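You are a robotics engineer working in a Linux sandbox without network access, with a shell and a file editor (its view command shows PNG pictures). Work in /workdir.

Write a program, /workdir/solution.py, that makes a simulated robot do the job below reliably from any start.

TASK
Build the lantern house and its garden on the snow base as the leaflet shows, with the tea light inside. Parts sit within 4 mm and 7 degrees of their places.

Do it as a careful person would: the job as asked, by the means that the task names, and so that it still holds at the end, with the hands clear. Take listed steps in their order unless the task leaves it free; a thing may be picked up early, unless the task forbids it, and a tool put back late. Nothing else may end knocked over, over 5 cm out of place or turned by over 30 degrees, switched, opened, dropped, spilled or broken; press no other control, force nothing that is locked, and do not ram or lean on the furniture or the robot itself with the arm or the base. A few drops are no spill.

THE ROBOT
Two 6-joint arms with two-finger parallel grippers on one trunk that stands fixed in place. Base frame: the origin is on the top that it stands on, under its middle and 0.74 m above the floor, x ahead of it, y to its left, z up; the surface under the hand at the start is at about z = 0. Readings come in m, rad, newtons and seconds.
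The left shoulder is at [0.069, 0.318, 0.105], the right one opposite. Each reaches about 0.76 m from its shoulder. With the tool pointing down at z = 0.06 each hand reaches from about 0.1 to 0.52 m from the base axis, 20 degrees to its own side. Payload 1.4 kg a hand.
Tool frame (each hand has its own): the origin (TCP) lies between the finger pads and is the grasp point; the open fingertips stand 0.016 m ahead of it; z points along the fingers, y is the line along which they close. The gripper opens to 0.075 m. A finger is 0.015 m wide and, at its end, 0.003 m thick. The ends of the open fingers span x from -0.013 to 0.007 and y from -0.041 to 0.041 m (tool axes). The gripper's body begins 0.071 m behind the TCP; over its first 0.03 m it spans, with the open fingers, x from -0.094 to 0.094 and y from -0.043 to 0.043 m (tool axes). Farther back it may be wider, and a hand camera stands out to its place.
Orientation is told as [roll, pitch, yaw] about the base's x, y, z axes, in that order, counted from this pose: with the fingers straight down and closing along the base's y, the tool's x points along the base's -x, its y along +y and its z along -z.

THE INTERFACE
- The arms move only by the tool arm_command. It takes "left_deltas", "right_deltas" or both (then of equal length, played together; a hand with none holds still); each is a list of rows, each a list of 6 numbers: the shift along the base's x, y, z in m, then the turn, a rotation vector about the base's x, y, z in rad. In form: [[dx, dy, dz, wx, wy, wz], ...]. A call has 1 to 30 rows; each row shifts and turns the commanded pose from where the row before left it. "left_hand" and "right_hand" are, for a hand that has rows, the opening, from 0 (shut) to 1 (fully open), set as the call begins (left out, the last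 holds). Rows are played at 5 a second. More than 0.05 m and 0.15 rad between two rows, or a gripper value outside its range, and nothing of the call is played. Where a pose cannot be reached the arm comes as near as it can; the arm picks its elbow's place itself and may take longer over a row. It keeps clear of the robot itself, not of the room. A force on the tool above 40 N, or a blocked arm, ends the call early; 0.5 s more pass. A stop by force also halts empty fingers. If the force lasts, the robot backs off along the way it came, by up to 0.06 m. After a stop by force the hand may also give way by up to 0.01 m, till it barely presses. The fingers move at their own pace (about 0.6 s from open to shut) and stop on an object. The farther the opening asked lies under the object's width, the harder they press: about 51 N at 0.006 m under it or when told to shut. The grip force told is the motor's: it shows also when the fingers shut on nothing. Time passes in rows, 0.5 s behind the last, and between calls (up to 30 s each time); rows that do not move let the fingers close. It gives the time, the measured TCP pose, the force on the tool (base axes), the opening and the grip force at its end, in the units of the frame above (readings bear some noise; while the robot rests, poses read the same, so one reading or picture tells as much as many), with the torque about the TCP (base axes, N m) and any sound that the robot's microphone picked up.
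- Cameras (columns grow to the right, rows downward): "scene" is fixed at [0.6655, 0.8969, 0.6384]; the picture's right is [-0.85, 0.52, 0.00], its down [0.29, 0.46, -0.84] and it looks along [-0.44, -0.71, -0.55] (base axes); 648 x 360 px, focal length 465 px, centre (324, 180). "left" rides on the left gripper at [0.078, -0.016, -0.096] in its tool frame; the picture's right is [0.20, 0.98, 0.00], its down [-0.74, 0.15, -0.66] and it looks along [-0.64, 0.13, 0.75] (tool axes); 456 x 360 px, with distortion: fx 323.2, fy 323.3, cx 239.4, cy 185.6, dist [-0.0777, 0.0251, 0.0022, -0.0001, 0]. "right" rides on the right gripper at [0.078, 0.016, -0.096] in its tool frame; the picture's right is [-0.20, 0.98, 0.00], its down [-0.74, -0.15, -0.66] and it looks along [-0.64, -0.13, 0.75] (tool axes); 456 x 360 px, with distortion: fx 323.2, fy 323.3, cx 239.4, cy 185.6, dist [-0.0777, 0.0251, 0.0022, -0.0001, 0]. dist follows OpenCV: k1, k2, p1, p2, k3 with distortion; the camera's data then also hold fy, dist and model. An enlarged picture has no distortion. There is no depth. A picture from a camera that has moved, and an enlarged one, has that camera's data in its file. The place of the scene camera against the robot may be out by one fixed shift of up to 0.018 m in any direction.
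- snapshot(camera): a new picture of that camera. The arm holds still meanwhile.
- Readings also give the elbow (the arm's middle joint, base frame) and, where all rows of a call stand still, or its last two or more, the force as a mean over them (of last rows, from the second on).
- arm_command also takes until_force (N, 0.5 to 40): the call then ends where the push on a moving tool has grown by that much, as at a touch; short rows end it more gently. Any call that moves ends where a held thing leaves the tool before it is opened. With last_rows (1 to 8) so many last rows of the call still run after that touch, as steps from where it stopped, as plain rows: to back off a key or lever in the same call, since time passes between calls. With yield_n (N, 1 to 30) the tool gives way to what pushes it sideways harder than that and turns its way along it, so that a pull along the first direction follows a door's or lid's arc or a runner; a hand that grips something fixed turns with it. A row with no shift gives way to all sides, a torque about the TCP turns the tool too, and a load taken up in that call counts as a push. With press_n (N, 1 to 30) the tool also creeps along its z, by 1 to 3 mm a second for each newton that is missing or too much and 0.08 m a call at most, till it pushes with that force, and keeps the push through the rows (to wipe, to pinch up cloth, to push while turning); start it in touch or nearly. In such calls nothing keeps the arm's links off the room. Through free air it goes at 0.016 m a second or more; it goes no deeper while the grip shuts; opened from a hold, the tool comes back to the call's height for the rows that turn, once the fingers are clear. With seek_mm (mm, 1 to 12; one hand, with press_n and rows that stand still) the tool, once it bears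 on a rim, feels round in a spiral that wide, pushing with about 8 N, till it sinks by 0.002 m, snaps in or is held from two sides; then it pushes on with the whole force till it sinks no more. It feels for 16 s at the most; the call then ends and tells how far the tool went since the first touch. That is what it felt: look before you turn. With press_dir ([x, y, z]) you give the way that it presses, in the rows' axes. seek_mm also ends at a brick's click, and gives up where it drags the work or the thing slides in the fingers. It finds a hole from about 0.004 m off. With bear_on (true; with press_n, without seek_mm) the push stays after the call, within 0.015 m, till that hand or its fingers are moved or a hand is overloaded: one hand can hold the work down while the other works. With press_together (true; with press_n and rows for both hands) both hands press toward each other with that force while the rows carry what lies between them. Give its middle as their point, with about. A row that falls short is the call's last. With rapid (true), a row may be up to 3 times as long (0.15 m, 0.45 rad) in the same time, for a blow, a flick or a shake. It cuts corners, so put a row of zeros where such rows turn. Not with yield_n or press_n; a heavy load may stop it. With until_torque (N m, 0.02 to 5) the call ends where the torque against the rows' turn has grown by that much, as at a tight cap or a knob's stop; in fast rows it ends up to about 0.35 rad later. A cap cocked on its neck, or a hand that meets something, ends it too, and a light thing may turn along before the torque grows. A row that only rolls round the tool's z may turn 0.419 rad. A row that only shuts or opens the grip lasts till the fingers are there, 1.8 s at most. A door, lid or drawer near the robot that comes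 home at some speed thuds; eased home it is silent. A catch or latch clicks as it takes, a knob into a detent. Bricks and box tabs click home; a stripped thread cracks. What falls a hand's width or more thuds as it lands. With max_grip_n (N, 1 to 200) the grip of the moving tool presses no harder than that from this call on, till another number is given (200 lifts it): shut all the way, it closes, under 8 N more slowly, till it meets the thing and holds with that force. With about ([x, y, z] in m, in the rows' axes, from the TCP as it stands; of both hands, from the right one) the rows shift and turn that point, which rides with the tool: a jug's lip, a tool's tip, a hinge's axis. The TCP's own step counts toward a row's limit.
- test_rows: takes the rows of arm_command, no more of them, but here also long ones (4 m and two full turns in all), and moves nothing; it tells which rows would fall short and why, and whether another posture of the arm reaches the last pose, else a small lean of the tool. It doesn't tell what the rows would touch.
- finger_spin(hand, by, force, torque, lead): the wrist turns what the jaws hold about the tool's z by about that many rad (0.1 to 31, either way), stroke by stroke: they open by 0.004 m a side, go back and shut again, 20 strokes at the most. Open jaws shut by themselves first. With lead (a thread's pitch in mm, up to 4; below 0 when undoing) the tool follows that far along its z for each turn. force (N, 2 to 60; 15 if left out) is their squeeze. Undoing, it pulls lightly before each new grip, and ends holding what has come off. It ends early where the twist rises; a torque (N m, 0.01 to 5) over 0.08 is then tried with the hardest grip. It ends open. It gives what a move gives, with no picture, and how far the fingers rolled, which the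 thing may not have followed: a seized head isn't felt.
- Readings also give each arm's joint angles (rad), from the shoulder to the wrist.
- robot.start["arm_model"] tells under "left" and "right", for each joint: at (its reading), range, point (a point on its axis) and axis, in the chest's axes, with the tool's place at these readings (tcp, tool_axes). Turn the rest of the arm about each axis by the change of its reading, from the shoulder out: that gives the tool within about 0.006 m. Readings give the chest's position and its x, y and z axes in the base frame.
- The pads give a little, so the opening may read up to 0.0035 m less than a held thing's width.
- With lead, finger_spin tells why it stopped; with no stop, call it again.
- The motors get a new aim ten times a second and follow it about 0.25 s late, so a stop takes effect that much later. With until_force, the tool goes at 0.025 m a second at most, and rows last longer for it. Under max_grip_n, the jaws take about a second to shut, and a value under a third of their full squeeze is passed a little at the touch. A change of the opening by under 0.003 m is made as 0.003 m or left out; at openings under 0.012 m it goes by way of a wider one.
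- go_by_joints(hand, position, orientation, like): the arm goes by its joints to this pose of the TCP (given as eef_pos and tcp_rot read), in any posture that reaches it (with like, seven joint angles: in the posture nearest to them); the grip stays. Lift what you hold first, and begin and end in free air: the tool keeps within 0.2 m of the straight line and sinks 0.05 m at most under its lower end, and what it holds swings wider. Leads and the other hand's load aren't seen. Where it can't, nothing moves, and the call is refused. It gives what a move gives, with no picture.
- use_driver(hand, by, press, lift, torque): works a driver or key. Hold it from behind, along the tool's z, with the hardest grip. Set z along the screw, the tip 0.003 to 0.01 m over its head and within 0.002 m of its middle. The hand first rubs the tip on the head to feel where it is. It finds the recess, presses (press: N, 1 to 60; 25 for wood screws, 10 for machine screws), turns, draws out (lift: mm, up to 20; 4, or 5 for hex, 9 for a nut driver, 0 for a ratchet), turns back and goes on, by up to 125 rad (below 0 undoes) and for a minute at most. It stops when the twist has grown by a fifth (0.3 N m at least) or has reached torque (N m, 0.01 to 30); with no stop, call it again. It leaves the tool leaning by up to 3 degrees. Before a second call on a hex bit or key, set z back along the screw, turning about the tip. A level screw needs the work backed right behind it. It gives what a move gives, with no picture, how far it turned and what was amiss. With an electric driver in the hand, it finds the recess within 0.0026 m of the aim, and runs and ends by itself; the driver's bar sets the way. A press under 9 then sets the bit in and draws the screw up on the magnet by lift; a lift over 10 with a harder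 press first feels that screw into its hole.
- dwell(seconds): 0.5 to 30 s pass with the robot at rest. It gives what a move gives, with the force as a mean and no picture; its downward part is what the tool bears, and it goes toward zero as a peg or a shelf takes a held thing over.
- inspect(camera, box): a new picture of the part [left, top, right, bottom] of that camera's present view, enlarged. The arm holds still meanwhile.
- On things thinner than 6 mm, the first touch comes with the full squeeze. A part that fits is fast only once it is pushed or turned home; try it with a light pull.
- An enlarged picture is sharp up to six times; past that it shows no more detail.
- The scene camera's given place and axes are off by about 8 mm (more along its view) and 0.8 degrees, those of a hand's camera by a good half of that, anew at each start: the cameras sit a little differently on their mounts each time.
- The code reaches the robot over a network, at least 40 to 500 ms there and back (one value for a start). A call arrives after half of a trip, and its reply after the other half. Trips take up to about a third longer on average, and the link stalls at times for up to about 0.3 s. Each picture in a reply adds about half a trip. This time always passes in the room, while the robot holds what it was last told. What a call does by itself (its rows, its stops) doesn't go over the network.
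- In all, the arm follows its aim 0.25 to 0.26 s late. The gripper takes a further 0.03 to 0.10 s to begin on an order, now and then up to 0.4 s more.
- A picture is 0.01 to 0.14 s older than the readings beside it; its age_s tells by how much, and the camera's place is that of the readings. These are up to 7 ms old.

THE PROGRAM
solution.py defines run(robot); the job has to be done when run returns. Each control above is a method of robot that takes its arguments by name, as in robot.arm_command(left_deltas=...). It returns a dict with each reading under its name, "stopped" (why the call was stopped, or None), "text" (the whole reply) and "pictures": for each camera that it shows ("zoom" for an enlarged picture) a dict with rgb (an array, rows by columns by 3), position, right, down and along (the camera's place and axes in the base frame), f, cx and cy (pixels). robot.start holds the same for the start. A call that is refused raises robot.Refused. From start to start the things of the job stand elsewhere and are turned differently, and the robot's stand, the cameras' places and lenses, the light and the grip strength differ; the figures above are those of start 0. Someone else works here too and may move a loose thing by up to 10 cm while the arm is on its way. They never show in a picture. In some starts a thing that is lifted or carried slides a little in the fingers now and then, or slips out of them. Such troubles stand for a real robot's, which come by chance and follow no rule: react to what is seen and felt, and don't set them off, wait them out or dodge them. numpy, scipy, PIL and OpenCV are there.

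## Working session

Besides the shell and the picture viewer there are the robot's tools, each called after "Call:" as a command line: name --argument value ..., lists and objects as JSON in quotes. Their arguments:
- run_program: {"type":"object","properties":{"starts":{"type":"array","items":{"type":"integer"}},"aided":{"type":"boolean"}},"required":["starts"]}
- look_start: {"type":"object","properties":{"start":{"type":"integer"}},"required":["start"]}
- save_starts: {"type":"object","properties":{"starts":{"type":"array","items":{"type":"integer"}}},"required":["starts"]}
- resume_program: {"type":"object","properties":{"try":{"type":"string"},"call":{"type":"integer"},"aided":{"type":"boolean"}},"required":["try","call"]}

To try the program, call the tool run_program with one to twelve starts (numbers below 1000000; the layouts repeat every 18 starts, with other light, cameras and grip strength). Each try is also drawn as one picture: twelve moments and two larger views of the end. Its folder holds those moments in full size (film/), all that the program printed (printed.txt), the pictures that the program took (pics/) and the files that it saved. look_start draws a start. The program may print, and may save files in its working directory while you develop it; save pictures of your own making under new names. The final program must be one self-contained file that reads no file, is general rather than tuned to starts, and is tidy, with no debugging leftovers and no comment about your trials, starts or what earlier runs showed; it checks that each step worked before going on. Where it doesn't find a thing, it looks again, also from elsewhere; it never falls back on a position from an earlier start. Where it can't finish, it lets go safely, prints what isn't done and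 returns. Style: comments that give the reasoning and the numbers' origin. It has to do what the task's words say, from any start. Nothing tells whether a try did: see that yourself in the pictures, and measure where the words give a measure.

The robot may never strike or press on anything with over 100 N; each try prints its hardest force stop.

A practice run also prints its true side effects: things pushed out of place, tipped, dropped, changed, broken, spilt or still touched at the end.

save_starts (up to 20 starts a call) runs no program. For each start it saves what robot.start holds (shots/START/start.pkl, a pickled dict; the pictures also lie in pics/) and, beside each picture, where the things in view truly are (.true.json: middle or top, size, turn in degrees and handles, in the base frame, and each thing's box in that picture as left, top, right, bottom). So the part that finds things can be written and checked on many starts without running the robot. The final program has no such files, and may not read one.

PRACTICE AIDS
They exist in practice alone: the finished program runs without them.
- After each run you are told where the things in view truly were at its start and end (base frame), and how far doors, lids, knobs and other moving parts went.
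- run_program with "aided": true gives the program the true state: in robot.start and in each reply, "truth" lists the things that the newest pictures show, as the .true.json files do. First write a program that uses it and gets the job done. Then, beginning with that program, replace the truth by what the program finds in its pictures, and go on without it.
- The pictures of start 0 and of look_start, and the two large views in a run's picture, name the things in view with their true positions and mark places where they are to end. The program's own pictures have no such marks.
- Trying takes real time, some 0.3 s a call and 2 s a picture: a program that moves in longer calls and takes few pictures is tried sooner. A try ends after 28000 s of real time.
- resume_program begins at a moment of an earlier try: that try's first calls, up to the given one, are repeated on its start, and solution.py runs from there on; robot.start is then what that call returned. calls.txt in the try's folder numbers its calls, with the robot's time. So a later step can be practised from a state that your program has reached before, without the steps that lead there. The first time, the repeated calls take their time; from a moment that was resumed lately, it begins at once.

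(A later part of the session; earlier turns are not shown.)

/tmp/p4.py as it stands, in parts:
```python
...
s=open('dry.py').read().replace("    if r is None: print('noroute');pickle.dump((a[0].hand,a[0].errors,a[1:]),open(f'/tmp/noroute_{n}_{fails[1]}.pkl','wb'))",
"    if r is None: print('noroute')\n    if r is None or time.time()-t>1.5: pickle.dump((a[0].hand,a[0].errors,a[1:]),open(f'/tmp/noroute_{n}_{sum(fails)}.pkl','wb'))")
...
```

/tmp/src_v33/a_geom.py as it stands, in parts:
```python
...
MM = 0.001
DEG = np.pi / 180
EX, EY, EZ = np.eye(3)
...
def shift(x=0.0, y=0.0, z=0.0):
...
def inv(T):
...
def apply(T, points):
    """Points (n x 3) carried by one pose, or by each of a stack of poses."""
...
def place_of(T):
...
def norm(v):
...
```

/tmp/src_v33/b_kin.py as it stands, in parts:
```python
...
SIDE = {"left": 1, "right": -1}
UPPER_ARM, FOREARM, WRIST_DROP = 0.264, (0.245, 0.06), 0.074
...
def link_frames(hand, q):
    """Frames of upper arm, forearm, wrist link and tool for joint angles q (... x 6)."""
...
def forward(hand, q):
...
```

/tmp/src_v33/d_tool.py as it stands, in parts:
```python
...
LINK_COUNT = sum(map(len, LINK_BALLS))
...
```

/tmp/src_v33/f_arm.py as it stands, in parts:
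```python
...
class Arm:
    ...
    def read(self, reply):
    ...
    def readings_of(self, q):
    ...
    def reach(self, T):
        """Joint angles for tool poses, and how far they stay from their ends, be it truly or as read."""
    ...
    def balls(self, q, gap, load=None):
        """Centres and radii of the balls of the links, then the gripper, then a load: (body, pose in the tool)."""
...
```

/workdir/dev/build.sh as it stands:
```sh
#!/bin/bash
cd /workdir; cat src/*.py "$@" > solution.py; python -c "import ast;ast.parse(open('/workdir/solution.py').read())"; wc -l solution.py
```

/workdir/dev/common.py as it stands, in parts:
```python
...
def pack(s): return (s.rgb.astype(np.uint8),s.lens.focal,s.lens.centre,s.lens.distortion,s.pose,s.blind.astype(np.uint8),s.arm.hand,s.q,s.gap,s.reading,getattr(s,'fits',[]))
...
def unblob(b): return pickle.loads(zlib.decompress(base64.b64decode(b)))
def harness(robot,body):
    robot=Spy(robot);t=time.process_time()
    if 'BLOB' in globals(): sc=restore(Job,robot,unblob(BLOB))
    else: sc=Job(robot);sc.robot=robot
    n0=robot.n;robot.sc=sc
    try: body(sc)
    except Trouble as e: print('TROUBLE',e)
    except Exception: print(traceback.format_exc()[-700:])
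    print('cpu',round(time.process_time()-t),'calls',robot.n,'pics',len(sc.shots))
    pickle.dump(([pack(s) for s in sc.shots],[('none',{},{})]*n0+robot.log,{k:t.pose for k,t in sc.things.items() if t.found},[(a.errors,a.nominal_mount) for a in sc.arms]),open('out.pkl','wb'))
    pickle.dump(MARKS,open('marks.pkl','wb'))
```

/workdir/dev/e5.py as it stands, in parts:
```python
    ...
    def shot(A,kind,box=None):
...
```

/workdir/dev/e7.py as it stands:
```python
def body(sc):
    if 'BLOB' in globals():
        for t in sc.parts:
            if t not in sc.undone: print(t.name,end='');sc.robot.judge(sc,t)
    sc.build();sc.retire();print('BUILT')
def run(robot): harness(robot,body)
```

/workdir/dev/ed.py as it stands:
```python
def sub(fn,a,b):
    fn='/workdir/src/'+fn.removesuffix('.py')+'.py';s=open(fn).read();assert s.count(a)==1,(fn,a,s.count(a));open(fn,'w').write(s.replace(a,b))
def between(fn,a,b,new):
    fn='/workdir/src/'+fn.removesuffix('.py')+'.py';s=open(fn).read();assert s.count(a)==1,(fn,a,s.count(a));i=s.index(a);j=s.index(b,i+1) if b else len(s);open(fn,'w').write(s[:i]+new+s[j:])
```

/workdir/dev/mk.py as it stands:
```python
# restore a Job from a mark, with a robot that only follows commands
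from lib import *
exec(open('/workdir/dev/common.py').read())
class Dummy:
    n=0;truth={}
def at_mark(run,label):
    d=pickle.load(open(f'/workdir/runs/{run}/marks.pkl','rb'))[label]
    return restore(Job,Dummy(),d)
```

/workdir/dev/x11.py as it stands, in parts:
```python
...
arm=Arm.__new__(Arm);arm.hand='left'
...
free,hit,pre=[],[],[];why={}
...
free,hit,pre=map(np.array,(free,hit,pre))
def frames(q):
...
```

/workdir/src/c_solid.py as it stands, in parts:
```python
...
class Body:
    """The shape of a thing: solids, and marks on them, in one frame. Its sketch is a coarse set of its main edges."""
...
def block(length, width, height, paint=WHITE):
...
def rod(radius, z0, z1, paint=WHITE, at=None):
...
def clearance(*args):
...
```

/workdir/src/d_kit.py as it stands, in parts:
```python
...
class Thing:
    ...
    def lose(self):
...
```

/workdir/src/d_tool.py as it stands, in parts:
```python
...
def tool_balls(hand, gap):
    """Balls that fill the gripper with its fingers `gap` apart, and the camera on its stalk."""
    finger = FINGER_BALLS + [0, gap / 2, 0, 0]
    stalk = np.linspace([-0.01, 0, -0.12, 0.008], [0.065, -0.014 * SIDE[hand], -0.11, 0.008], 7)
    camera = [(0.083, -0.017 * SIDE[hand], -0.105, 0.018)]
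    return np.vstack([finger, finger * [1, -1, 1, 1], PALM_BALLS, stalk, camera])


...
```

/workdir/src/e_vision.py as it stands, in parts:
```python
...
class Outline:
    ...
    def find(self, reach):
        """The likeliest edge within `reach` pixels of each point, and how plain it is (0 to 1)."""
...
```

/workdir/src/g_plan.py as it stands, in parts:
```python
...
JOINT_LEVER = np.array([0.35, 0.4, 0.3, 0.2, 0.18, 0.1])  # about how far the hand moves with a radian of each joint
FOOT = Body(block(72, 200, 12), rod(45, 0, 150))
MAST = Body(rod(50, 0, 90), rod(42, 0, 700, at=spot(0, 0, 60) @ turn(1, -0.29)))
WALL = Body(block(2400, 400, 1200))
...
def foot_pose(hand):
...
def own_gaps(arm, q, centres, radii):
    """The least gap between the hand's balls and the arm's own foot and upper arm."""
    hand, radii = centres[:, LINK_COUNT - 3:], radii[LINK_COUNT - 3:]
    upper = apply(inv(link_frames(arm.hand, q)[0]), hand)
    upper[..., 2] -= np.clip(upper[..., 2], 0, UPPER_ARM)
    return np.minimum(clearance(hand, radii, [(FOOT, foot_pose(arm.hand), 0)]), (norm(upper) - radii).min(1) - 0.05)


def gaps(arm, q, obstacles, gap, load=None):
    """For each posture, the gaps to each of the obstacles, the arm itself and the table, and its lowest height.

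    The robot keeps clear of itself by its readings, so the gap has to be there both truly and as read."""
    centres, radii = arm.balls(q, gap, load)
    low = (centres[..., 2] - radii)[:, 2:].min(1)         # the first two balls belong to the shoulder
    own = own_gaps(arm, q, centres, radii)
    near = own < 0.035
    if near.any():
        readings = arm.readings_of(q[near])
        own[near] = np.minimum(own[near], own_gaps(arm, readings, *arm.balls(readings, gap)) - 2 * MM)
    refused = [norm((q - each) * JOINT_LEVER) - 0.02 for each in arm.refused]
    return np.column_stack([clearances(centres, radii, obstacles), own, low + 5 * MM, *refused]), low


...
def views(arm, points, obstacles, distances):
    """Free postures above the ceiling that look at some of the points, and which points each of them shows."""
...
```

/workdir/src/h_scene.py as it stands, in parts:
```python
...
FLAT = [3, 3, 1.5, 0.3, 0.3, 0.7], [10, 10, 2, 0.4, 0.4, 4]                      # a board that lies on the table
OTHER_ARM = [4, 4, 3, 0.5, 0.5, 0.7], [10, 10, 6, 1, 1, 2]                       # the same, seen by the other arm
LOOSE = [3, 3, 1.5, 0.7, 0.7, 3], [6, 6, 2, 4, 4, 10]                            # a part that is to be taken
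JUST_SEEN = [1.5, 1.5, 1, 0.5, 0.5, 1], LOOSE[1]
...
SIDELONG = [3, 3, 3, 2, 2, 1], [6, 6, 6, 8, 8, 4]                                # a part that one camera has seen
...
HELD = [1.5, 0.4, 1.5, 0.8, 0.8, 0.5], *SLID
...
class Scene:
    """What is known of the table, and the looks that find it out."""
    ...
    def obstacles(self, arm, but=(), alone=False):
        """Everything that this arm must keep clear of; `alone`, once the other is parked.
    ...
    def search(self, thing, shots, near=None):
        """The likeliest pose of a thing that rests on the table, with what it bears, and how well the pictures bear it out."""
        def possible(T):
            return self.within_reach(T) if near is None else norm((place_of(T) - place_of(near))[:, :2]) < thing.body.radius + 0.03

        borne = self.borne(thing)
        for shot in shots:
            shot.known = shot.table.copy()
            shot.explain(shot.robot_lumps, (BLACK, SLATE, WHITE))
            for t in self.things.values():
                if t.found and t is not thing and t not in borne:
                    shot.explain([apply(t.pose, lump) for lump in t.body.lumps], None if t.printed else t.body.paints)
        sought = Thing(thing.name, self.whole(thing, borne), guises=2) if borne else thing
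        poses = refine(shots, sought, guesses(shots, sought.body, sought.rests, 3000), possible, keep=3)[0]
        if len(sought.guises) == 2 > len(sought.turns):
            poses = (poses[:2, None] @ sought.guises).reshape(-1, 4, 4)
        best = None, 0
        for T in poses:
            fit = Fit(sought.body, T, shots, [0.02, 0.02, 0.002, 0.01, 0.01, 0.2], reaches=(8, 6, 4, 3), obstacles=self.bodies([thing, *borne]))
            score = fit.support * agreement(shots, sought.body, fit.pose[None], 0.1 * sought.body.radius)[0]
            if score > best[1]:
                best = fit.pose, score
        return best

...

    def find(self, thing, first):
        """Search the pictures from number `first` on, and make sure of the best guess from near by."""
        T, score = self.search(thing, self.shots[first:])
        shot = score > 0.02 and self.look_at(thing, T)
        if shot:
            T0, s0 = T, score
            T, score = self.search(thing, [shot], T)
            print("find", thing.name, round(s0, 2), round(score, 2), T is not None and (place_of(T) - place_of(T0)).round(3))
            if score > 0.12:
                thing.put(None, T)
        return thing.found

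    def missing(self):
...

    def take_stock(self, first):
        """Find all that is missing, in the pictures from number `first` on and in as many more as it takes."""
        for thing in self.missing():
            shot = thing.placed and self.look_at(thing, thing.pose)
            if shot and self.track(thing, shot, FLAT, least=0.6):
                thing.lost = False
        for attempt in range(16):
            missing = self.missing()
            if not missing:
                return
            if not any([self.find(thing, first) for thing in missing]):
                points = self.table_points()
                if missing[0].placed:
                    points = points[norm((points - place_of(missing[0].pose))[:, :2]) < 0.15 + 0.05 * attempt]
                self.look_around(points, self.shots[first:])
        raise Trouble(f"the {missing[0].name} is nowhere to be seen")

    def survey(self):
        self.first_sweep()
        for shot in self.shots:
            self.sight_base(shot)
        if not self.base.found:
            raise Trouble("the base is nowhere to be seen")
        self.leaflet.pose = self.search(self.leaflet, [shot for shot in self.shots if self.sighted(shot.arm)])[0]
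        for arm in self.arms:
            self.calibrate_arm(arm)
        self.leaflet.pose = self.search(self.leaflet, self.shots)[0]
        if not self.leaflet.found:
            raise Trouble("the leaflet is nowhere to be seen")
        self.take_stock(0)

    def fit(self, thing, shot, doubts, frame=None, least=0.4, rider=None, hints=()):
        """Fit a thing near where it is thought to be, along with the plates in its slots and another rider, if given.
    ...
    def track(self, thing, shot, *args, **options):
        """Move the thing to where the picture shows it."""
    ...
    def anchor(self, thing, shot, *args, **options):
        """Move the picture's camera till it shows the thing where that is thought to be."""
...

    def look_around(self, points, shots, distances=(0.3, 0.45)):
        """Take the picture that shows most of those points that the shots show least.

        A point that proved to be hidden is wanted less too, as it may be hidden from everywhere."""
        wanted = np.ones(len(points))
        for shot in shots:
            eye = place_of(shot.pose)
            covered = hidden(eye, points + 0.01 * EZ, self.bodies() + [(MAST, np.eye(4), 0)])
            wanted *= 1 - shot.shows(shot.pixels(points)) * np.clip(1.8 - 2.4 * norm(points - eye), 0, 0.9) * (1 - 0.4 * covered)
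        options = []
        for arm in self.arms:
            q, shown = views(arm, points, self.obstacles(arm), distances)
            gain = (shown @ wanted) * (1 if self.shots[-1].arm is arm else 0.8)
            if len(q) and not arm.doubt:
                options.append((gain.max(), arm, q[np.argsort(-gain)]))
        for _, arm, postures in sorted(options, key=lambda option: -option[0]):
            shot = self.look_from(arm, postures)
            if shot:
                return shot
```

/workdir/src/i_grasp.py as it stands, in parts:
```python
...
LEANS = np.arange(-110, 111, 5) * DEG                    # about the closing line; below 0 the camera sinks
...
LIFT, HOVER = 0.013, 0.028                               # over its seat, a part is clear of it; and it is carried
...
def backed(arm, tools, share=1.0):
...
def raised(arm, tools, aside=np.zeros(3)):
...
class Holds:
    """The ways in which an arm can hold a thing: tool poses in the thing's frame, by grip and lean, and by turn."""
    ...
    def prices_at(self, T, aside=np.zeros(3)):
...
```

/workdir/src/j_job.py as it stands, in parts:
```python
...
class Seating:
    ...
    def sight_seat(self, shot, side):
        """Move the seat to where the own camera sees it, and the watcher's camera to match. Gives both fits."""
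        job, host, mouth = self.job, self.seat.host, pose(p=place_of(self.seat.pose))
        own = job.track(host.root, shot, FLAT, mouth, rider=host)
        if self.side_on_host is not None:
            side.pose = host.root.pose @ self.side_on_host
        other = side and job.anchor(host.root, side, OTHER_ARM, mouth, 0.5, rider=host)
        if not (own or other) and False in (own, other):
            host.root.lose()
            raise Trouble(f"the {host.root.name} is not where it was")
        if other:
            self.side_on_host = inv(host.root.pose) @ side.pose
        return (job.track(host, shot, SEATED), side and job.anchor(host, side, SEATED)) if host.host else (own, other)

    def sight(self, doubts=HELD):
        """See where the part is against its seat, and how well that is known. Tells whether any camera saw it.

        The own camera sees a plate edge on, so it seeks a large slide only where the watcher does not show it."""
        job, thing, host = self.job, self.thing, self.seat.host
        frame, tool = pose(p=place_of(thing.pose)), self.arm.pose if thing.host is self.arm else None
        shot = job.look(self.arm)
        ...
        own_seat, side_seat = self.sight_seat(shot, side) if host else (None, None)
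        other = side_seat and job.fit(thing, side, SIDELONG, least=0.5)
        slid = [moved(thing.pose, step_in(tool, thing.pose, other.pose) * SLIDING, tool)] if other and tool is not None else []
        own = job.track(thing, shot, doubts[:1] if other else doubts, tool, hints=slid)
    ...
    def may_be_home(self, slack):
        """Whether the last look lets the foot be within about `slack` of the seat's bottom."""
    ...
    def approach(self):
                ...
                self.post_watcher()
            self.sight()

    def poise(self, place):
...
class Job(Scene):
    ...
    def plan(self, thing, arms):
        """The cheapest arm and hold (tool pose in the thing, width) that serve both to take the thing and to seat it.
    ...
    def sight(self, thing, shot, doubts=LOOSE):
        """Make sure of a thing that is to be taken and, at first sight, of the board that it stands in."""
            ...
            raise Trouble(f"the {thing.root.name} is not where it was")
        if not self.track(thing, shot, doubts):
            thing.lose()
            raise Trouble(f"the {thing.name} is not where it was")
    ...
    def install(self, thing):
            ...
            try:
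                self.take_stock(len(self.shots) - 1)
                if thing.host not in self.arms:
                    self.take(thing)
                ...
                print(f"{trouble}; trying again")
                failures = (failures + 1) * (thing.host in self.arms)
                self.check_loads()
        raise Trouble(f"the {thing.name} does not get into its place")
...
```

View /tmp/m0.png

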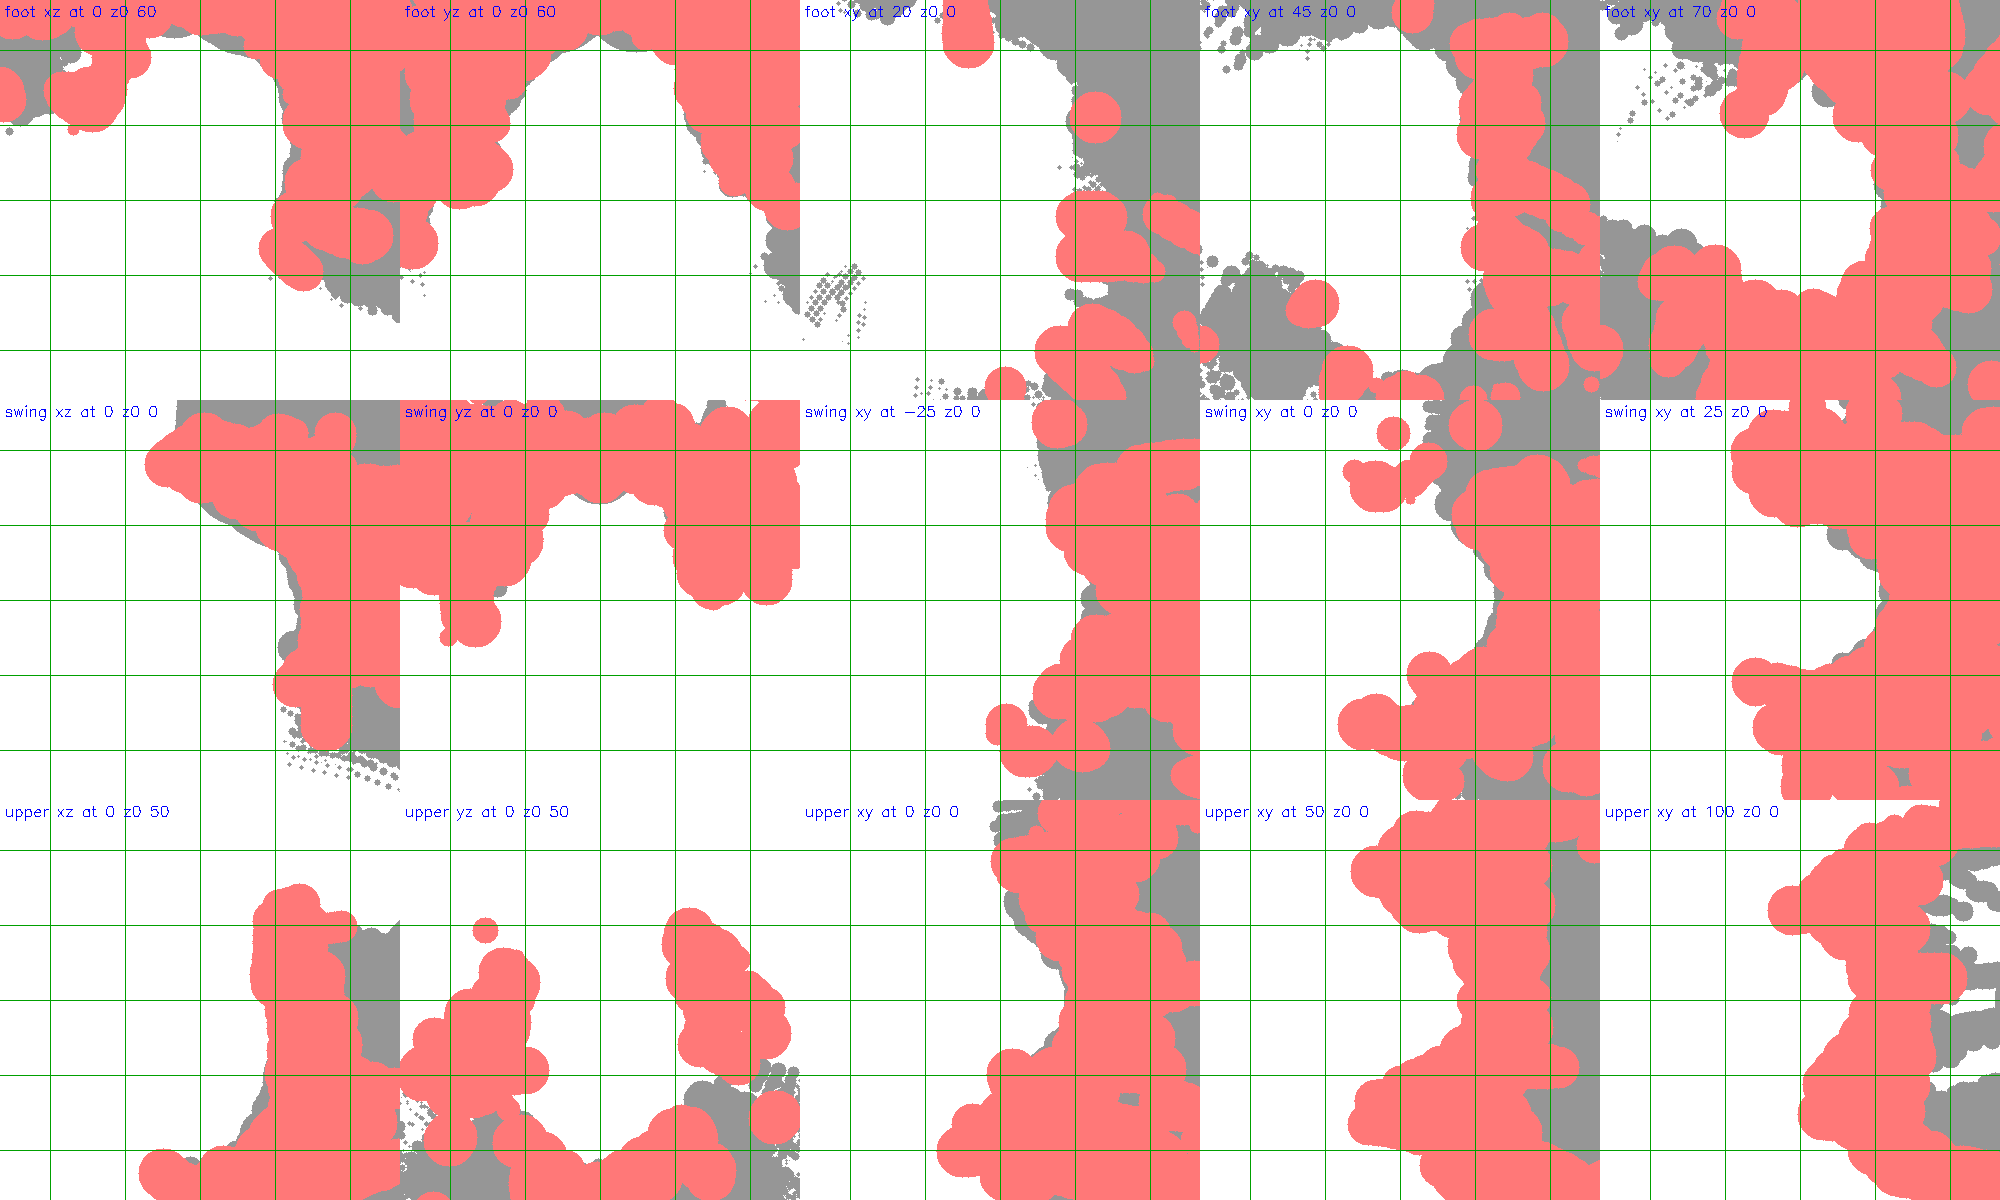

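```bash
cd /workdir/dev && export OMP_NUM_THREADS=1; cat > x12.py <<'E'
from x11 import *
from scipy.optimize import least_squares
def prep(q):
    F,r=frames(q);T=forward('left',q)
    G={'foot':inv(foot_pose('left'))@T,'upper':inv(link_frames('left',q)[0])@T}
    # keep the 25 nearest balls
    d=np.minimum(norm(F['upper']-np.clip(F['upper'][...,2:],0,.264)*EZ),norm((F['foot']-np.clip(F['foot'],[0,-.07,0],[0,.07,.06]))))-r;d[:,149]=9
    k=np.argsort(d,1)[:,:30];g=lambda a:np.take_along_axis(a,k[...,None],1)
    return {n:g(F[n])/MM for n in G},r[k]/MM,G
names='t w0 z0 w1 z1 rs xs r2 x2 rc cx cy cz rr'.split();p0=np.array([38,100,15,45,70,50,0,42,0,18,83,-17,-105,45.])
def model(p,D,each=False):
    t,w0,z0,w1,z1,rs,xs,r2,x2,rc,cx,cy,cz,rr=p;F,r,G=D
    cam={n:apply(G[n],np.array([[cx,cy,cz]])*MM)/MM for n in G};r=np.c_[r,np.full(len(r),rc)]
    f,u=(np.concatenate([F[n],cam[n]],1) for n in('foot','upper'))
    P=np.stack([np.abs(f[...,1]),f[...,2]],-1);ds=[]
    C=np.array([(w0,-50),(w0,z0),(w1,z1),(-50,z1)]);ins=np.ones(P.shape[:-1],bool);dm=1e9
    for a,b in zip(C,C[1:]):
        e=b-a;s=np.clip((P-a)@e/(e@e),0,1);dm=np.minimum(dm,norm(P-a-s[...,None]*e));ins&=((P-a)@np.array([e[1],-e[0]])<0)
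    d=np.where(ins,-dm,dm);e=np.abs(f[...,0])-t;wedge=np.minimum(np.maximum(d,e),0)+np.hypot(np.maximum(d,0),np.maximum(e,0))
    rod_=norm(f-np.clip(f[...,2:],0,105)*EZ)-rr
    sh=norm(u-xs*EX)-rs;up=norm(u-np.clip(u[...,2:],0,264)*EZ-x2*EX)-r2
    A=np.stack([wedge,rod_,sh,up])-r
    return A if each else A.min((0,2))
Df,Dh,Dm=prep(np.vstack([pre,free[::6]])),prep(hit),prep((hit+pre)/2)
def rep(p):
    f,h=model(p,Df),model(p,Dh);print(dict(zip(names,p.round(1).tolist())));print(' hit',np.percentile(h,[50,75,90,95,99,100]).round(1),'free',np.percentile(f,[0,1,5,10,25,50]).round(1))
res=lambda p:np.r_[np.minimum(model(p,Df),0),np.maximum(model(p,Dh),0),0.02*(p-p0)]
rep(p0);p=least_squares(res,p0,loss='soft_l1',f_scale=1.5,diff_step=None,x_scale=1).x;rep(p)
A=model(p,Dh,True);print('by prim',np.bincount(A.min(2).argmin(0)))
for n in np.argsort(-A.min((0,2)))[:14]:
    pr,b=np.unravel_index(A[:,n].argmin(),A[:,n].shape);print(A[:,n].min().round(),pr,b==30,Dh[0]['foot'][n,min(b,29)].round(),Dh[0]['upper'][n,min(b,29)].round(),hit[n].round(2))
E
python x12.py
```

```text
{'t': 38.0, 'w0': 100.0, 'z0': 15.0, 'w1': 45.0, 'z1': 70.0, 'rs': 50.0, 'xs': 0.0, 'r2': 42.0, 'x2': 0.0, 'rc': 18.0, 'cx': 83.0, 'cy': -17.0, 'cz': -105.0, 'rr': 45.0}
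 hit [-5.3 -1.1  5.8 12.6 24.7 32.1] free [-17.4  -9.8  -7.2  -5.7  -2.8   2. ]
{'t': 34.1, 'w0': 98.3, 'z0': 56.5, 'w1': 45.0, 'z1': 54.6, 'rs': 48.3, 'xs': -5.4, 'r2': 37.9, 'x2': -0.2, 'rc': 18.4, 'cx': 84.3, 'cy': -18.2, 'cz': -109.1, 'rr': 43.0}
 hit [-1.7  0.8  3.5  5.3  8.8 12.1] free [-13.4  -5.2  -2.8  -1.3   1.2   4.9]
by prim [207   9 587 128]
12.0 0 False [ -12. -120.   65.] [ 59. -51. -78.] [ 1.23 -0.51  2.66  0.95  0.86 -1.38]
12.0 0 False [   2. -111.   58.] [ 38.   5. -95.] [ 1.6  -0.71  2.47  1.28  1.34 -1.45]
11.0 0 False [ -4. 111.  44.] [ 95.  38. -41.] [-1.26  0.22  2.18  1.34  1.8  -0.13]
10.0 3 True [-23. 148. 119.] [104.  80. -28.] [-1.16 -0.39  2.65  0.88  2.52 -0.36]
10.0 0 True [ 84. -61. 120.] [ 45.  70. -39.] [ 1.37 -0.97  2.79  1.03  2.49  1.48]
10.0 0 False [  -3. -110.   51.] [ 71.  26. -74.] [ 1.84 -0.24  2.33  1.36  1.97  1.44]
9.0 0 False [ 36. 112.  56.] [ 94.  55. -25.] [-0.77  0.27  2.27  1.38  2.17  1.18]
9.0 0 True [  38. -199.  128.] [ 133.   17. -126.] [ 1.47 -0.88  2.89  0.04  1.94  0.06]
9.0 0 False [ -5. 111.  60.] [ 42.  49. -81.] [-1.16 -0.58  2.57  1.08  2.07  0.86]
9.0 0 False [ -3. 109.  38.] [ 84.  61. -48.] [-1.    0.25  2.25  1.36  2.1   0.57]
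9.0 2 False [ 86.   3. 156.] [ 81. -23.  -3.] [-0.3  -0.72  2.77  1.18  0.54  0.22]
8.0 3 True [  93. -156.  131.] [131.  99. -32.] [ 1.61 -0.43  2.45  1.    2.54 -0.12]
8.0 3 True [ 89. 119.  97.] [104.  36. -68.] [-0.69 -0.52  2.45  1.05  1.57 -0.52]
8.0 0 False [  -4. -114.   71.] [ 65. -60. -53.] [ 1.05 -0.27  2.64  1.02  0.71  1.73]
```

```bash
cd /workdir/dev && export OMP_NUM_THREADS=1; python - <<'E'
from ed import *
sub('g_plan','''FOOT = Body(block(72, 200, 12), rod(45, 0, 150))
''','''# The foot, shoulder and upper arm are as big as test_rows shows the robot to take them.
FOOT = Body(block(70, 204, 57), rod(43, 0, 105))
SHOULDER_RADIUS, UPPER_ARM_RADIUS = 0.047, 0.038
''')
between('g_plan','''    """The least gap between the hand's balls and the arm's own''','def gaps(','''    """The least gap between the hand's balls and the arm's own foot, shoulder and upper arm."""
    hand, radii = centres[:, LINK_COUNT - 3:], radii[LINK_COUNT - 3:]
    upper = apply(inv(link_frames(arm.hand, q)[0]), hand)
    from_axis = upper - np.clip(upper[..., 2:], 0, UPPER_ARM) * EZ
    apart = np.minimum(norm(upper) - SHOULDER_RADIUS, norm(from_axis) - UPPER_ARM_RADIUS) - radii
    return np.minimum(clearance(hand, radii, [(FOOT, foot_pose(arm.hand), 0)]), apart.min(1))


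''')
sub('d_tool','camera = [(0.083, -0.017 * SIDE[hand], -0.105, 0.018)]','camera = [(0.084, -0.018 * SIDE[hand], -0.108, 0.019)]')
E
python - <<'E'
from x11 import *
own=lambda Q:own_gaps(arm,Q,*arm.balls(Q,0.017))/MM
print('hit',np.percentile(own(hit),[25,50,75,90,95,99,100]).round(),'pre',np.percentile(own(pre),[0,1,5,25,50]).round())
from mk import *
sc=at_mark('033_start20','fence');f=sc.things['fence'];a=sc.arms[0]
H=Holds(a,f,sc.obstacles(a,[f],alone=True));P=H.prices_at(f.home.pose)
for k,g in zip(*np.nonzero(np.isfinite(P))): print(g,k//len(LEANS),round(LEANS[k%len(LEANS)]/DEG),P[k,g].round(1))
sc.plan(f,sc.arms)
E
```

```text
hit [-7. -4. -1.  2.  3.  6. 10.] pre [-16.  -8.  -6.  -3.   0.]Traceback (most recent call last):
  File "<stdin>", line 8, in <module>
  File "/workdir/src/j_job.py", line 260, in plan
    raise Trouble(f"no hold on the {thing.name}")
lib.Trouble: no hold on the fence
```

```bash
cd /workdir/dev && export OMP_NUM_THREADS=1; cat > x13.py <<'E'
from mk import *
sc=at_mark('033_start20','fence');f=sc.things['fence'];a=sc.arms[0];obs=sc.obstacles(a,[f],alone=True)
H=Holds(a,f,obs);T=f.home.pose;P=H.prices_at(T)
for k in range(len(H.tools)):
    lean=LEANS[k%len(LEANS)]/DEG
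    if not -52<lean<-18: continue
    tool=T@H.tools[k,0];q,room=a.reach(np.array([backed(a,tool),backed(a,tool,.5),tool,shift(z=LIFT)@tool,raised(a,tool)]));rq=a.readings_of(q)
    G,low=gaps(a,q,obs,0.017)
    print(k//len(LEANS),round(lean),'true',(own_gaps(a,q,*a.balls(q,0.017))/MM).round(),'read',(own_gaps(a,rq,*a.balls(rq,0.017))/MM).round(),'obs',(G[:,:-2].min(1)/MM).round(),P[k,0].round(1))
E
python x13.py
```

```text
0 -50 true [  5. -11.  -5.  -4.   5.] read [  3. -13. -15. -14.  -0.] obs [29. 18.  8. 12. 14.] inf
0 -45 true [14.  3. -4.  3. 14.] read [ 10.   1. -14.  -3.   3.] obs [28. 17.  5. 11. 15.] inf
0 -40 true [20. 15.  4. 14. 12.] read [11.  7. -3.  5.  2.] obs [27. 17.  6. 11. 15.] inf
0 -35 true [22. 15. 14. 12. 13.] read [13.  6.  6.  3.  3.] obs [27. 17.  4. 11. 15.] inf
0 -30 true [24. 15. 12. 12. 15.] read [16.  7.  4.  4.  6.] obs [26. 16.  4. 10. 14.] inf
0 -25 true [28. 17. 12. 14. 18.] read [22.  9.  4.  6. 10.] obs [25. 16.  5.  9. 13.] inf
0 -20 true [33. 20. 13. 16. 22.] read [28. 14.  5.  9. 16.] obs [25. 12.  1.  3.  6.] inf
1 -50 true [ 5. -6.  5.  6. 13.] read [  3. -13.  -5.  -4.   4.] obs [24. 14.  3.  4. 12.] inf
1 -45 true [17.  6.  6. 12. 12.] read [ 6.  1. -4.  2.  1.] obs [23. 13.  3.  5. 12.] inf
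1 -40 true [16. 13. 13. 12. 10.] read [5. 3. 3. 3. 0.] obs [23. 13.  3.  6. 11.] inf
1 -35 true [17. 11. 13. 11. 11.] read [8. 2. 4. 1. 2.] obs [24. 14.  3.  5. 12.] inf
1 -30 true [20. 12. 11. 11. 14.] read [12.  3.  2.  2.  5.] obs [23. 13.  3.  5.  7.] inf
1 -25 true [25. 15. 11. 13. 18.] read [19.  7.  3.  5. 10.] obs [23.  9. -2. -2.  2.] inf
1 -20 true [32. 19. 13. 17. 23.] read [26. 13.  5.  9. 16.] obs [ 15.   0. -11.  -5.  -1.] inf
2 -50 true [ 5.  3. 13. 14. 15.] read [ 3. -7.  4.  5.  5.] obs [19.  9.  3.  3.  7.] inf
2 -45 true [13. 12. 14. 16. 12.] read [2. 4. 5. 7. 1.] obs [19.  9.  3.  3.  7.] inf
2 -40 true [12. 11. 17. 13. 11.] read [2. 1. 8. 3. 0.] obs [20. 12.  3.  3.  9.] inf
2 -35 true [14. 10. 13. 11. 12.] read [5. 0. 4. 2. 2.] obs [20. 10.  1.  2.  5.] inf
2 -30 true [18. 11. 12. 12. 15.] read [10.  2.  3.  3.  6.] obs [20.  7. -4. -4.  0.] inf
2 -25 true [24. 15. 13. 15. 19.] read [17.  7.  4.  6. 11.] obs [ 16.   1. -11.  -5.  -1.] inf
2 -20 true [32. 20. 16. 19. 25.] read [26. 13.  7. 11. 18.] obs [ 10.  -3. -13.  -6.  -4.] inf
```

```bash
cd /workdir/runs; for d in 010* 029* 030* 031* 033*; do echo $d $(stat -c '%y' $d/pics | cut -c12-19) first $(ls -tr --time-style=+%T -l $d/pics | sed -n 2p | awk '{print $6}') last $(ls -t --time-style=+%T -l $d/pics | sed -n 2p | awk '{print $6}') n $(ls $d/pics | wc -l) $(tail -1 $d/calls.txt | cut -c1-40) $(grep '^cpu' $d/printed.txt); done; du -sh /workdir/runs; df -h /workdir | tail -1
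```

```text
010_start0 03:49:09 first 00:00:00 last 00:00:00 n 42 47 138.3 s arm_command
010_start1 03:49:33 first 00:00:00 last 00:00:00 n 44 49 170.2 s arm_command
010_start2 03:49:23 first 00:00:00 last 00:00:00 n 42 46 148.4 s arm_command
010_start3 03:49:08 first 00:00:00 last 00:00:00 n 42 45 145.9 s arm_command
010_start4 03:49:06 first 00:00:00 last 00:00:00 n 44 46 149.1 s arm_command
010_start5 03:49:02 first 00:00:00 last 00:00:00 n 42 46 135.8 s arm_command
010_start6 03:49:29 first 00:00:00 last 00:00:00 n 44 49 165.6 s arm_command
010_start7 03:49:16 first 00:00:00 last 00:00:00 n 42 48 159.0 s arm_command
010_start8 03:49:19 first 00:00:00 last 00:00:00 n 44 50 159.2 s arm_command
029_start20 11:35:34 first 00:00:00 last 00:00:00 n 52 58 237.1 s snapshot cpu 90 calls 58 pics 23
029_start21 12:22:43 first 00:00:00 last 00:00:00 n 400 928 2583.9 s arm_command cpu 316 calls 928 pics 197
029_start22 11:42:01 first 00:00:00 last 00:00:00 n 112 131 621.8 s snapshot cpu 268 calls 131 pics 53
029_start25 11:35:47 first 00:00:00 last 00:00:00 n 56 67 267.5 s arm_command cpu 98 calls 67 pics 25
030_start21 14:35:51 first 00:00:00 last 00:00:00 n 194 323 967.4 s arm_command cpu 175 calls 323 pics 94
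030_start25 14:44:05 first 00:00:00 last 00:00:00 n 364 527 1428.7 s arm_command cpu 276 calls 527 pics 179
031_start20 16:08:15 first 00:00:00 last 00:00:00 n 56 64 240.0 s arm_command cpu 88 calls 64 pics 25
031_start39 16:33:37 first 00:00:00 last 00:00:00 n 368 523 1524.5 s arm_command cpu 368 calls 523 pics 181
033_start20 17:35:30 first 00:00:00 last 00:00:00 n 344 501 1351.6 s arm_command cpu 289 calls 501 pics 169
033_start23 17:30:53 first 00:00:00 last 00:00:00 n 284 419 1062.8 s inspect cpu 331 calls 419 pics 139
2.6G	/workdir/runs
/dev/vda        252G  4.2G   77G   6% /
```

```bash
cd /workdir/dev && export OMP_NUM_THREADS=1; python - <<'E'
from ed import *
sub('g_plan','''    The robot keeps clear of itself by its readings, so the gap has to be there both truly and as read."""''','''    The robot keeps clear of itself by its readings, and mostly lets the hand go 2 mm nearer than these shapes say."""''')
sub('g_plan','*arm.balls(readings, gap)) - 2 * MM)','*arm.balls(readings, gap)) + 2 * MM)')
# shots are forgotten
sub('h_scene','''    def find(self, thing, first):
        """Search the pictures from number `first` on, and make sure of the best guess from near by."""
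        T, score = self.search(thing, self.shots[first:])''','''    def find(self, thing):
        """Search the pictures, and make sure of the best guess from near by."""
        T, score = self.search(thing, self.shots)''')
sub('h_scene','''    def take_stock(self, first):
        """Find all that is missing, in the pictures from number `first` on and in as many more as it takes."""''','''    def take_stock(self):
        """Find all that is missing, in the pictures at hand and in as many more as it takes."""''')
sub('h_scene','self.find(thing, first) for','self.find(thing) for')
sub('h_scene','self.look_around(points, self.shots[first:])','self.look_around(points)')
sub('h_scene','self.take_stock(0)','self.take_stock()')
sub('h_scene','def look_around(self, points, shots, distances=(0.3, 0.45)):','def look_around(self, points):')
sub('h_scene','''of those points that the shots show least.''','''of those points that the pictures at hand show least.''')
sub('h_scene','''        for shot in shots:
            eye = place_of(shot.pose)''','''        for shot in self.shots:
            eye = place_of(shot.pose)''')
sub('h_scene','q, shown = views(arm, points, self.obstacles(arm), distances)\n            gain','q, shown = views(arm, points, self.obstacles(arm), (0.3, 0.45))\n            gain')
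sub('j_job','''                self.take_stock(len(self.shots) - 1)
''','''                del self.shots[:-1]                          # older pictures no longer show the table as it is
                self.take_stock()
''')
sub('j_job','''                failures = (failures + 1) * (thing.host in self.arms)
''','''                failures = (failures + (not self.missing())) * (thing.host in self.arms)
''')
sub('j_job','''        other = side and job.anchor(host.root, side, OTHER_ARM, mouth, 0.5, rider=host)''','''        other = side and job.anchor(host.root, side, OTHER_ARM if self.side_on_host is None else STILL, mouth, 0.5, rider=host)''')
sub('h_scene','''LOOSE = [3''','''STILL = [1.5, 1.5, 1, 0.2, 0.2, 0.5], FLAT[1]                                    # the same, seen again from the same place
LOOSE = [3''')
sub('j_job','''        if not self.track(thing, shot, doubts):
            thing.lose()''','''        if not self.track(thing, shot, doubts, least=0.4 if doubts is LOOSE else 0.3):
            thing.lose()''')
sub('j_job','''        other = side_seat and job.fit(thing, side, SIDELONG, least=0.5)''','''        other = side_seat and job.fit(thing, side, SIDELONG[:len(doubts)], least=0.5)''')
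sub('j_job','''                self.sight()
                sunk = self.may_be_home(3.5 * MM)''','''                self.sight(HELD[:1]) or self.sight()
                sunk = self.may_be_home(3.5 * MM)''')
s=open('common.py').read()
s=s.replace("def harness(robot,body):","""ALL=[]
_look=Scene.look
def _keep(sc,*a):
    ALL.append(_look(sc,*a))
    for k,x in enumerate(ALL):
        if type(x) is not tuple and x not in sc.shots: ALL[k]=pack(x)
    return ALL[-1]
Scene.look=_keep
def harness(robot,body):""").replace("[pack(s) for s in sc.shots]","[s if type(s) is tuple else pack(s) for s in ALL]").replace("len(sc.shots))","len(ALL))")
open('common.py','w').write(s)
E
python x13.py | head -14; (python dry.py 2 5 11 0 13 9 > /tmp/dryA.txt 2>&1 &); python sb.py -v 033_start20 snowman
```

```text
0 -50 true [  5. -11.  -5.  -4.   5.] read [  3. -13. -15. -14.  -0.] obs [29. 18.  8. 12. 14.] inf
0 -45 true [14.  3. -4.  3. 14.] read [ 10.   1. -14.  -3.   3.] obs [28. 17.  5. 11. 15.] inf
0 -40 true [20. 15.  4. 14. 12.] read [11.  7. -3.  5.  2.] obs [27. 17.  6. 11. 15.] inf
0 -35 true [22. 15. 14. 12. 13.] read [13.  6.  6.  3.  3.] obs [27. 17.  4. 11. 15.] 2.6
0 -30 true [24. 15. 12. 12. 15.] read [16.  7.  4.  4.  6.] obs [26. 16.  4. 10. 14.] 2.8
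0 -25 true [28. 17. 12. 14. 18.] read [22.  9.  4.  6. 10.] obs [25. 16.  5.  9. 13.] 2.3
0 -20 true [33. 20. 13. 16. 22.] read [28. 14.  5.  9. 16.] obs [25. 12.  1.  3.  6.] inf
1 -50 true [ 5. -6.  5.  6. 13.] read [  3. -13.  -5.  -4.   4.] obs [24. 14.  3.  4. 12.] inf
1 -45 true [17.  6.  6. 12. 12.] read [ 6.  1. -4.  2.  1.] obs [23. 13.  3.  5. 12.] inf
1 -40 true [16. 13. 13. 12. 10.] read [5. 3. 3. 3. 0.] obs [23. 13.  3.  6. 11.] 5.1
1 -35 true [17. 11. 13. 11. 11.] read [8. 2. 4. 1. 2.] obs [24. 14.  3.  5. 12.] 4.1
1 -30 true [20. 12. 11. 11. 14.] read [12.  3.  2.  2.  5.] obs [23. 13.  3.  5.  7.] 4.1
1 -25 true [25. 15. 11. 13. 18.] read [19.  7.  3.  5. 10.] obs [23.  9. -2. -2.  2.] inf
1 -20 true [32. 19. 13. 17. 23.] read [26. 13.  5.  9. 16.] obs [ 15.   0. -11.  -5.  -1.] inf
   track l base  0.72 23 [-2.5 -0.1  0.1] [0. 0. 0.]
   track r base  0.66 93 [-2.6 -0.1 -0.5] [0.2 0.3 0.3]
   track r snowman  0.56 79 [0.1 1.6 2.3] [-0.4 -0.4  0.1]
   track l snowman  0.77 85 [-1.1  0.  -1. ] [-0.1  0.4 -0. ]
   fused [-0.1  1.2  2.  -0.4 -0.2  0.1] [ 0.5  1.4 -0.5 -0.3  0.1 -0. ] 1.0
  > 379 -0.3 1.6 3.3      z5.2 [0.5 0.6 0.8]
   track l base  0.79 22 [ 0.5  0.8 -0.2] [-0.   0.   0.1]
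   track r base  0.72 98 [ 0.4 -0.1  0.2] [ 0. -0. -0.]
   track r snowman  0.57 77 [ 0.2  0.5 -0.3] [ 0.  -0.3 -0. ]
   track l snowman  0.71 78 [-0.4  0.3  0.5] [ 0. -0. -0.]
   fused [-0.1  0.4  0.5 -0.  -0.2  0.1] [ 0.2  0.6 -0.3  0.1 -0.1 -0.1] 0.5
  > 383 -0.0 0.6 3.4      z5.0 [0.5 0.6 0.8]
   track l base  0.67 20 [-0.2 -0.4  0.1] [ 0.  -0.  -0.1]
   track r base WIDE 0.08 7 [-15.3  24.9   1.7] [ 0.   0.1 -1.3]
20 snowman     -0.3 1.6 3.3      z5.2 | -0.0 0.6 3.4      z5.0 | the base is not where it was
   track l base  0.81 26 [-2.6  1.4 -0.2] [ 0.  -0.  -0.2]
   track r base  0.63 77 [-1.7  0.1  1. ] [0.1 0.1 0.2]
   track r snowman  0.62 84 [-1.1  0.4  1.2] [-0.1  1.1  0.1]
   track l snowman  0.72 82 [-0.3  0.3 -0.1] [ 0.7 -0.5  0.1]
   fused [-0.3  0.9  1.2  0.1  0.2 -0.1] [-0.3 -0.   0.1 -0.   0.1  0.1] 0.9
  > 409 0.5 0.3 -0.3      z1.0 [0.5 0.6 0.8]
   track l base  0.8 24 [ 0.1  0.8 -0.2] [-0.  0.  0.]
   track r base  0.68 89 [ 0.6 -0.   0.8] [ 0. -0. -0.]
   track r snowman  0.63 88 [-0.4  0.4 -0.1] [-0.1  0.3  0.2]
   track l snowman  0.72 81 [-0.2  0.1  0.2] [-0.  -0.2 -0. ]
   fused [-0.3  0.4  0.3  0.1  0.1 -0. ] [-0.1  0.3 -0.1 -0.   0.1  0.2] 0.6
  > 415 0.7 -0.5 -0.2     z1.2 [0.5 0.6 0.8]
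   track l base  0.62 21 [-0.1 -0.7  0.1] [ 0.  -0.  -0.1]
   track r base  0.77 72 [ 1.3 -0.1  0.8] [-0.   0.  -0.1]
   track r snowman  0.59 60 [ 0.2  1.3 -0. ] [-0.2  0.1 -0. ]
   track l snowman  0.69 77 [-0.1  0.1  0.2] [ 0.1 -0.   0. ]
   fused [-0.2  0.8  0.5 -0.1  0.   0. ] [ 0.4  0.7 -0.3 -0.2  0.1 -0. ] 0.4
  > 423 0.2 -0.1 0.1      z0.2 [0.6 0.7 2.6]
20 snowman     0.5 0.3 -0.3      z1.0 | 0.7 -0.5 -0.2     z1.2 | 0.2 -0.1 0.1      z0.2
poised: rms [0.44 0.46 1.99] lateral median 0.63 max 0.88 z median 1.2 max 5.0 time 13Traceback (most recent call last):
  File "/workdir/dev/sb.py", line 44, in <module>
    print(stat,'support',np.percentile(sup,[5,25,50]).round(2),'lateral 75/90',np.percentile(norm(e[:,:2]),[75,90]).round(2))
                         ~~~~~~~~~~~~~^^^^^^^^^^^^^^^
    return _quantile_unchecked(
        a, q, axis, out, overwrite_input, method, keepdims, weights)
    return _ureduce(a,
                    func=_quantile_ureduce_func,
    ...<5 lines>...
                    overwrite_input=overwrite_input,
                    method=method)
    r = func(a, **kwargs)
    result = _quantile(arr,
                       quantiles=q,
    ...<2 lines>...
                       out=out,
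                       weights=wgt)
    slices_having_nans = np.isnan(arr[-1, ...])
                                  ~~~^^^^^^^^^
IndexError: index -1 is out of bounds for axis 0 with size 0
```

```bash
cd /workdir; sleep 200; cat /tmp/dryA.txt; dev/build.sh dev/common.py dev/e7.py
```

```text
2 rows 2293 [70, 0] 53 left wall: w 0.95 d0.39 cos0.75; right wall: w 0.9 d0.34 cos0.78; small tree: w 0.54 d0.32 cos0.44; snowman: w 0.55 d0.41 cos0.25; fence: w 0.95 d0.45 cos0.86, x2;
5 rows 2085 [68, 0] 84 red gable: w 0.82 d0.39 cos0.74; white gable: w 0.98 d0.41 cos0.75; small tree: x2; star: w 0.79 d0.37 cos0.71; fence: w 0.82 d0.39 cos0.86;
2316 solution.py
```

```bash
cd /workdir; sleep 150; cat /tmp/dryA.txt | cut -c1-330; grep -A12 "# fence" /tmp/dry_2.txt; nohup bash -c 'for i in $(seq 1 200); do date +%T; free -m | sed -n 2p; ps aux --sort=-%cpu | head -4 | cut -c1-150; sleep 30; done' > /tmp/mon.txt 2>&1 &
```

```text
2 rows 2293 [70, 0] 53 left wall: w 0.95 d0.39 cos0.75; right wall: w 0.9 d0.34 cos0.78; small tree: w 0.54 d0.32 cos0.44; snowman: w 0.55 d0.41 cos0.25; fence: w 0.95 d0.45 cos0.86, x2;
5 rows 2085 [68, 0] 84 red gable: w 0.82 d0.39 cos0.74; white gable: w 0.98 d0.41 cos0.75; small tree: x2; star: w 0.79 d0.37 cos0.71; fence: w 0.82 d0.39 cos0.86;
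11 rows 2339 [75, 0] 140 right wall: w 0.92 d0.5 cos0.77; small tree: w 0.46 d0.36 cos0.07; snowman: w 0.48 d0.42 cos0.29, x4;
0 rows 1966 [64, 0] 56 snowman: w 0.62 d0.4 cos0.8;
13 rows 1926 [63, 0] 51 white gable: w 0.95 d0.42 cos0.71; tall tree: w 0.9 d0.4 cos0.72; snowman: NOWATCH; fence: w 0.76 d0.44 cos0.85; hat: NOWATCH;
9 rows 2017 [64, 0] 62 tall tree: w 0.78 d0.3 cos0.83; small tree: w 0.54 d0.34 cos0.44;
# fence
  plan left 10.6 0 -15 RELAY
  plan left 10.6 0 -15 RELAY
  grip [ 0.  0. -0. -0.  0. -0.] gap 5.0 5.0
  watch 200 1.0 0.95 0.45 [ 0.48 -0.6  -0.64] 0.86
   sits True True [ 0.  0.  0.  0.  0. -0.]
  plan left 3.1 0 -25 
  plan left 3.1 0 -25 
  grip [ 0. -0. -0. -0.  0. -0.] gap 5.0 5.0
  watch 200 0.83 0.97 0.38 [-0.56 -0.76 -0.34] 0.17
   sits True True [ 0.  0.  0. -0.  0.  0.]
# hat
  plan left 1.5 0 5 
```

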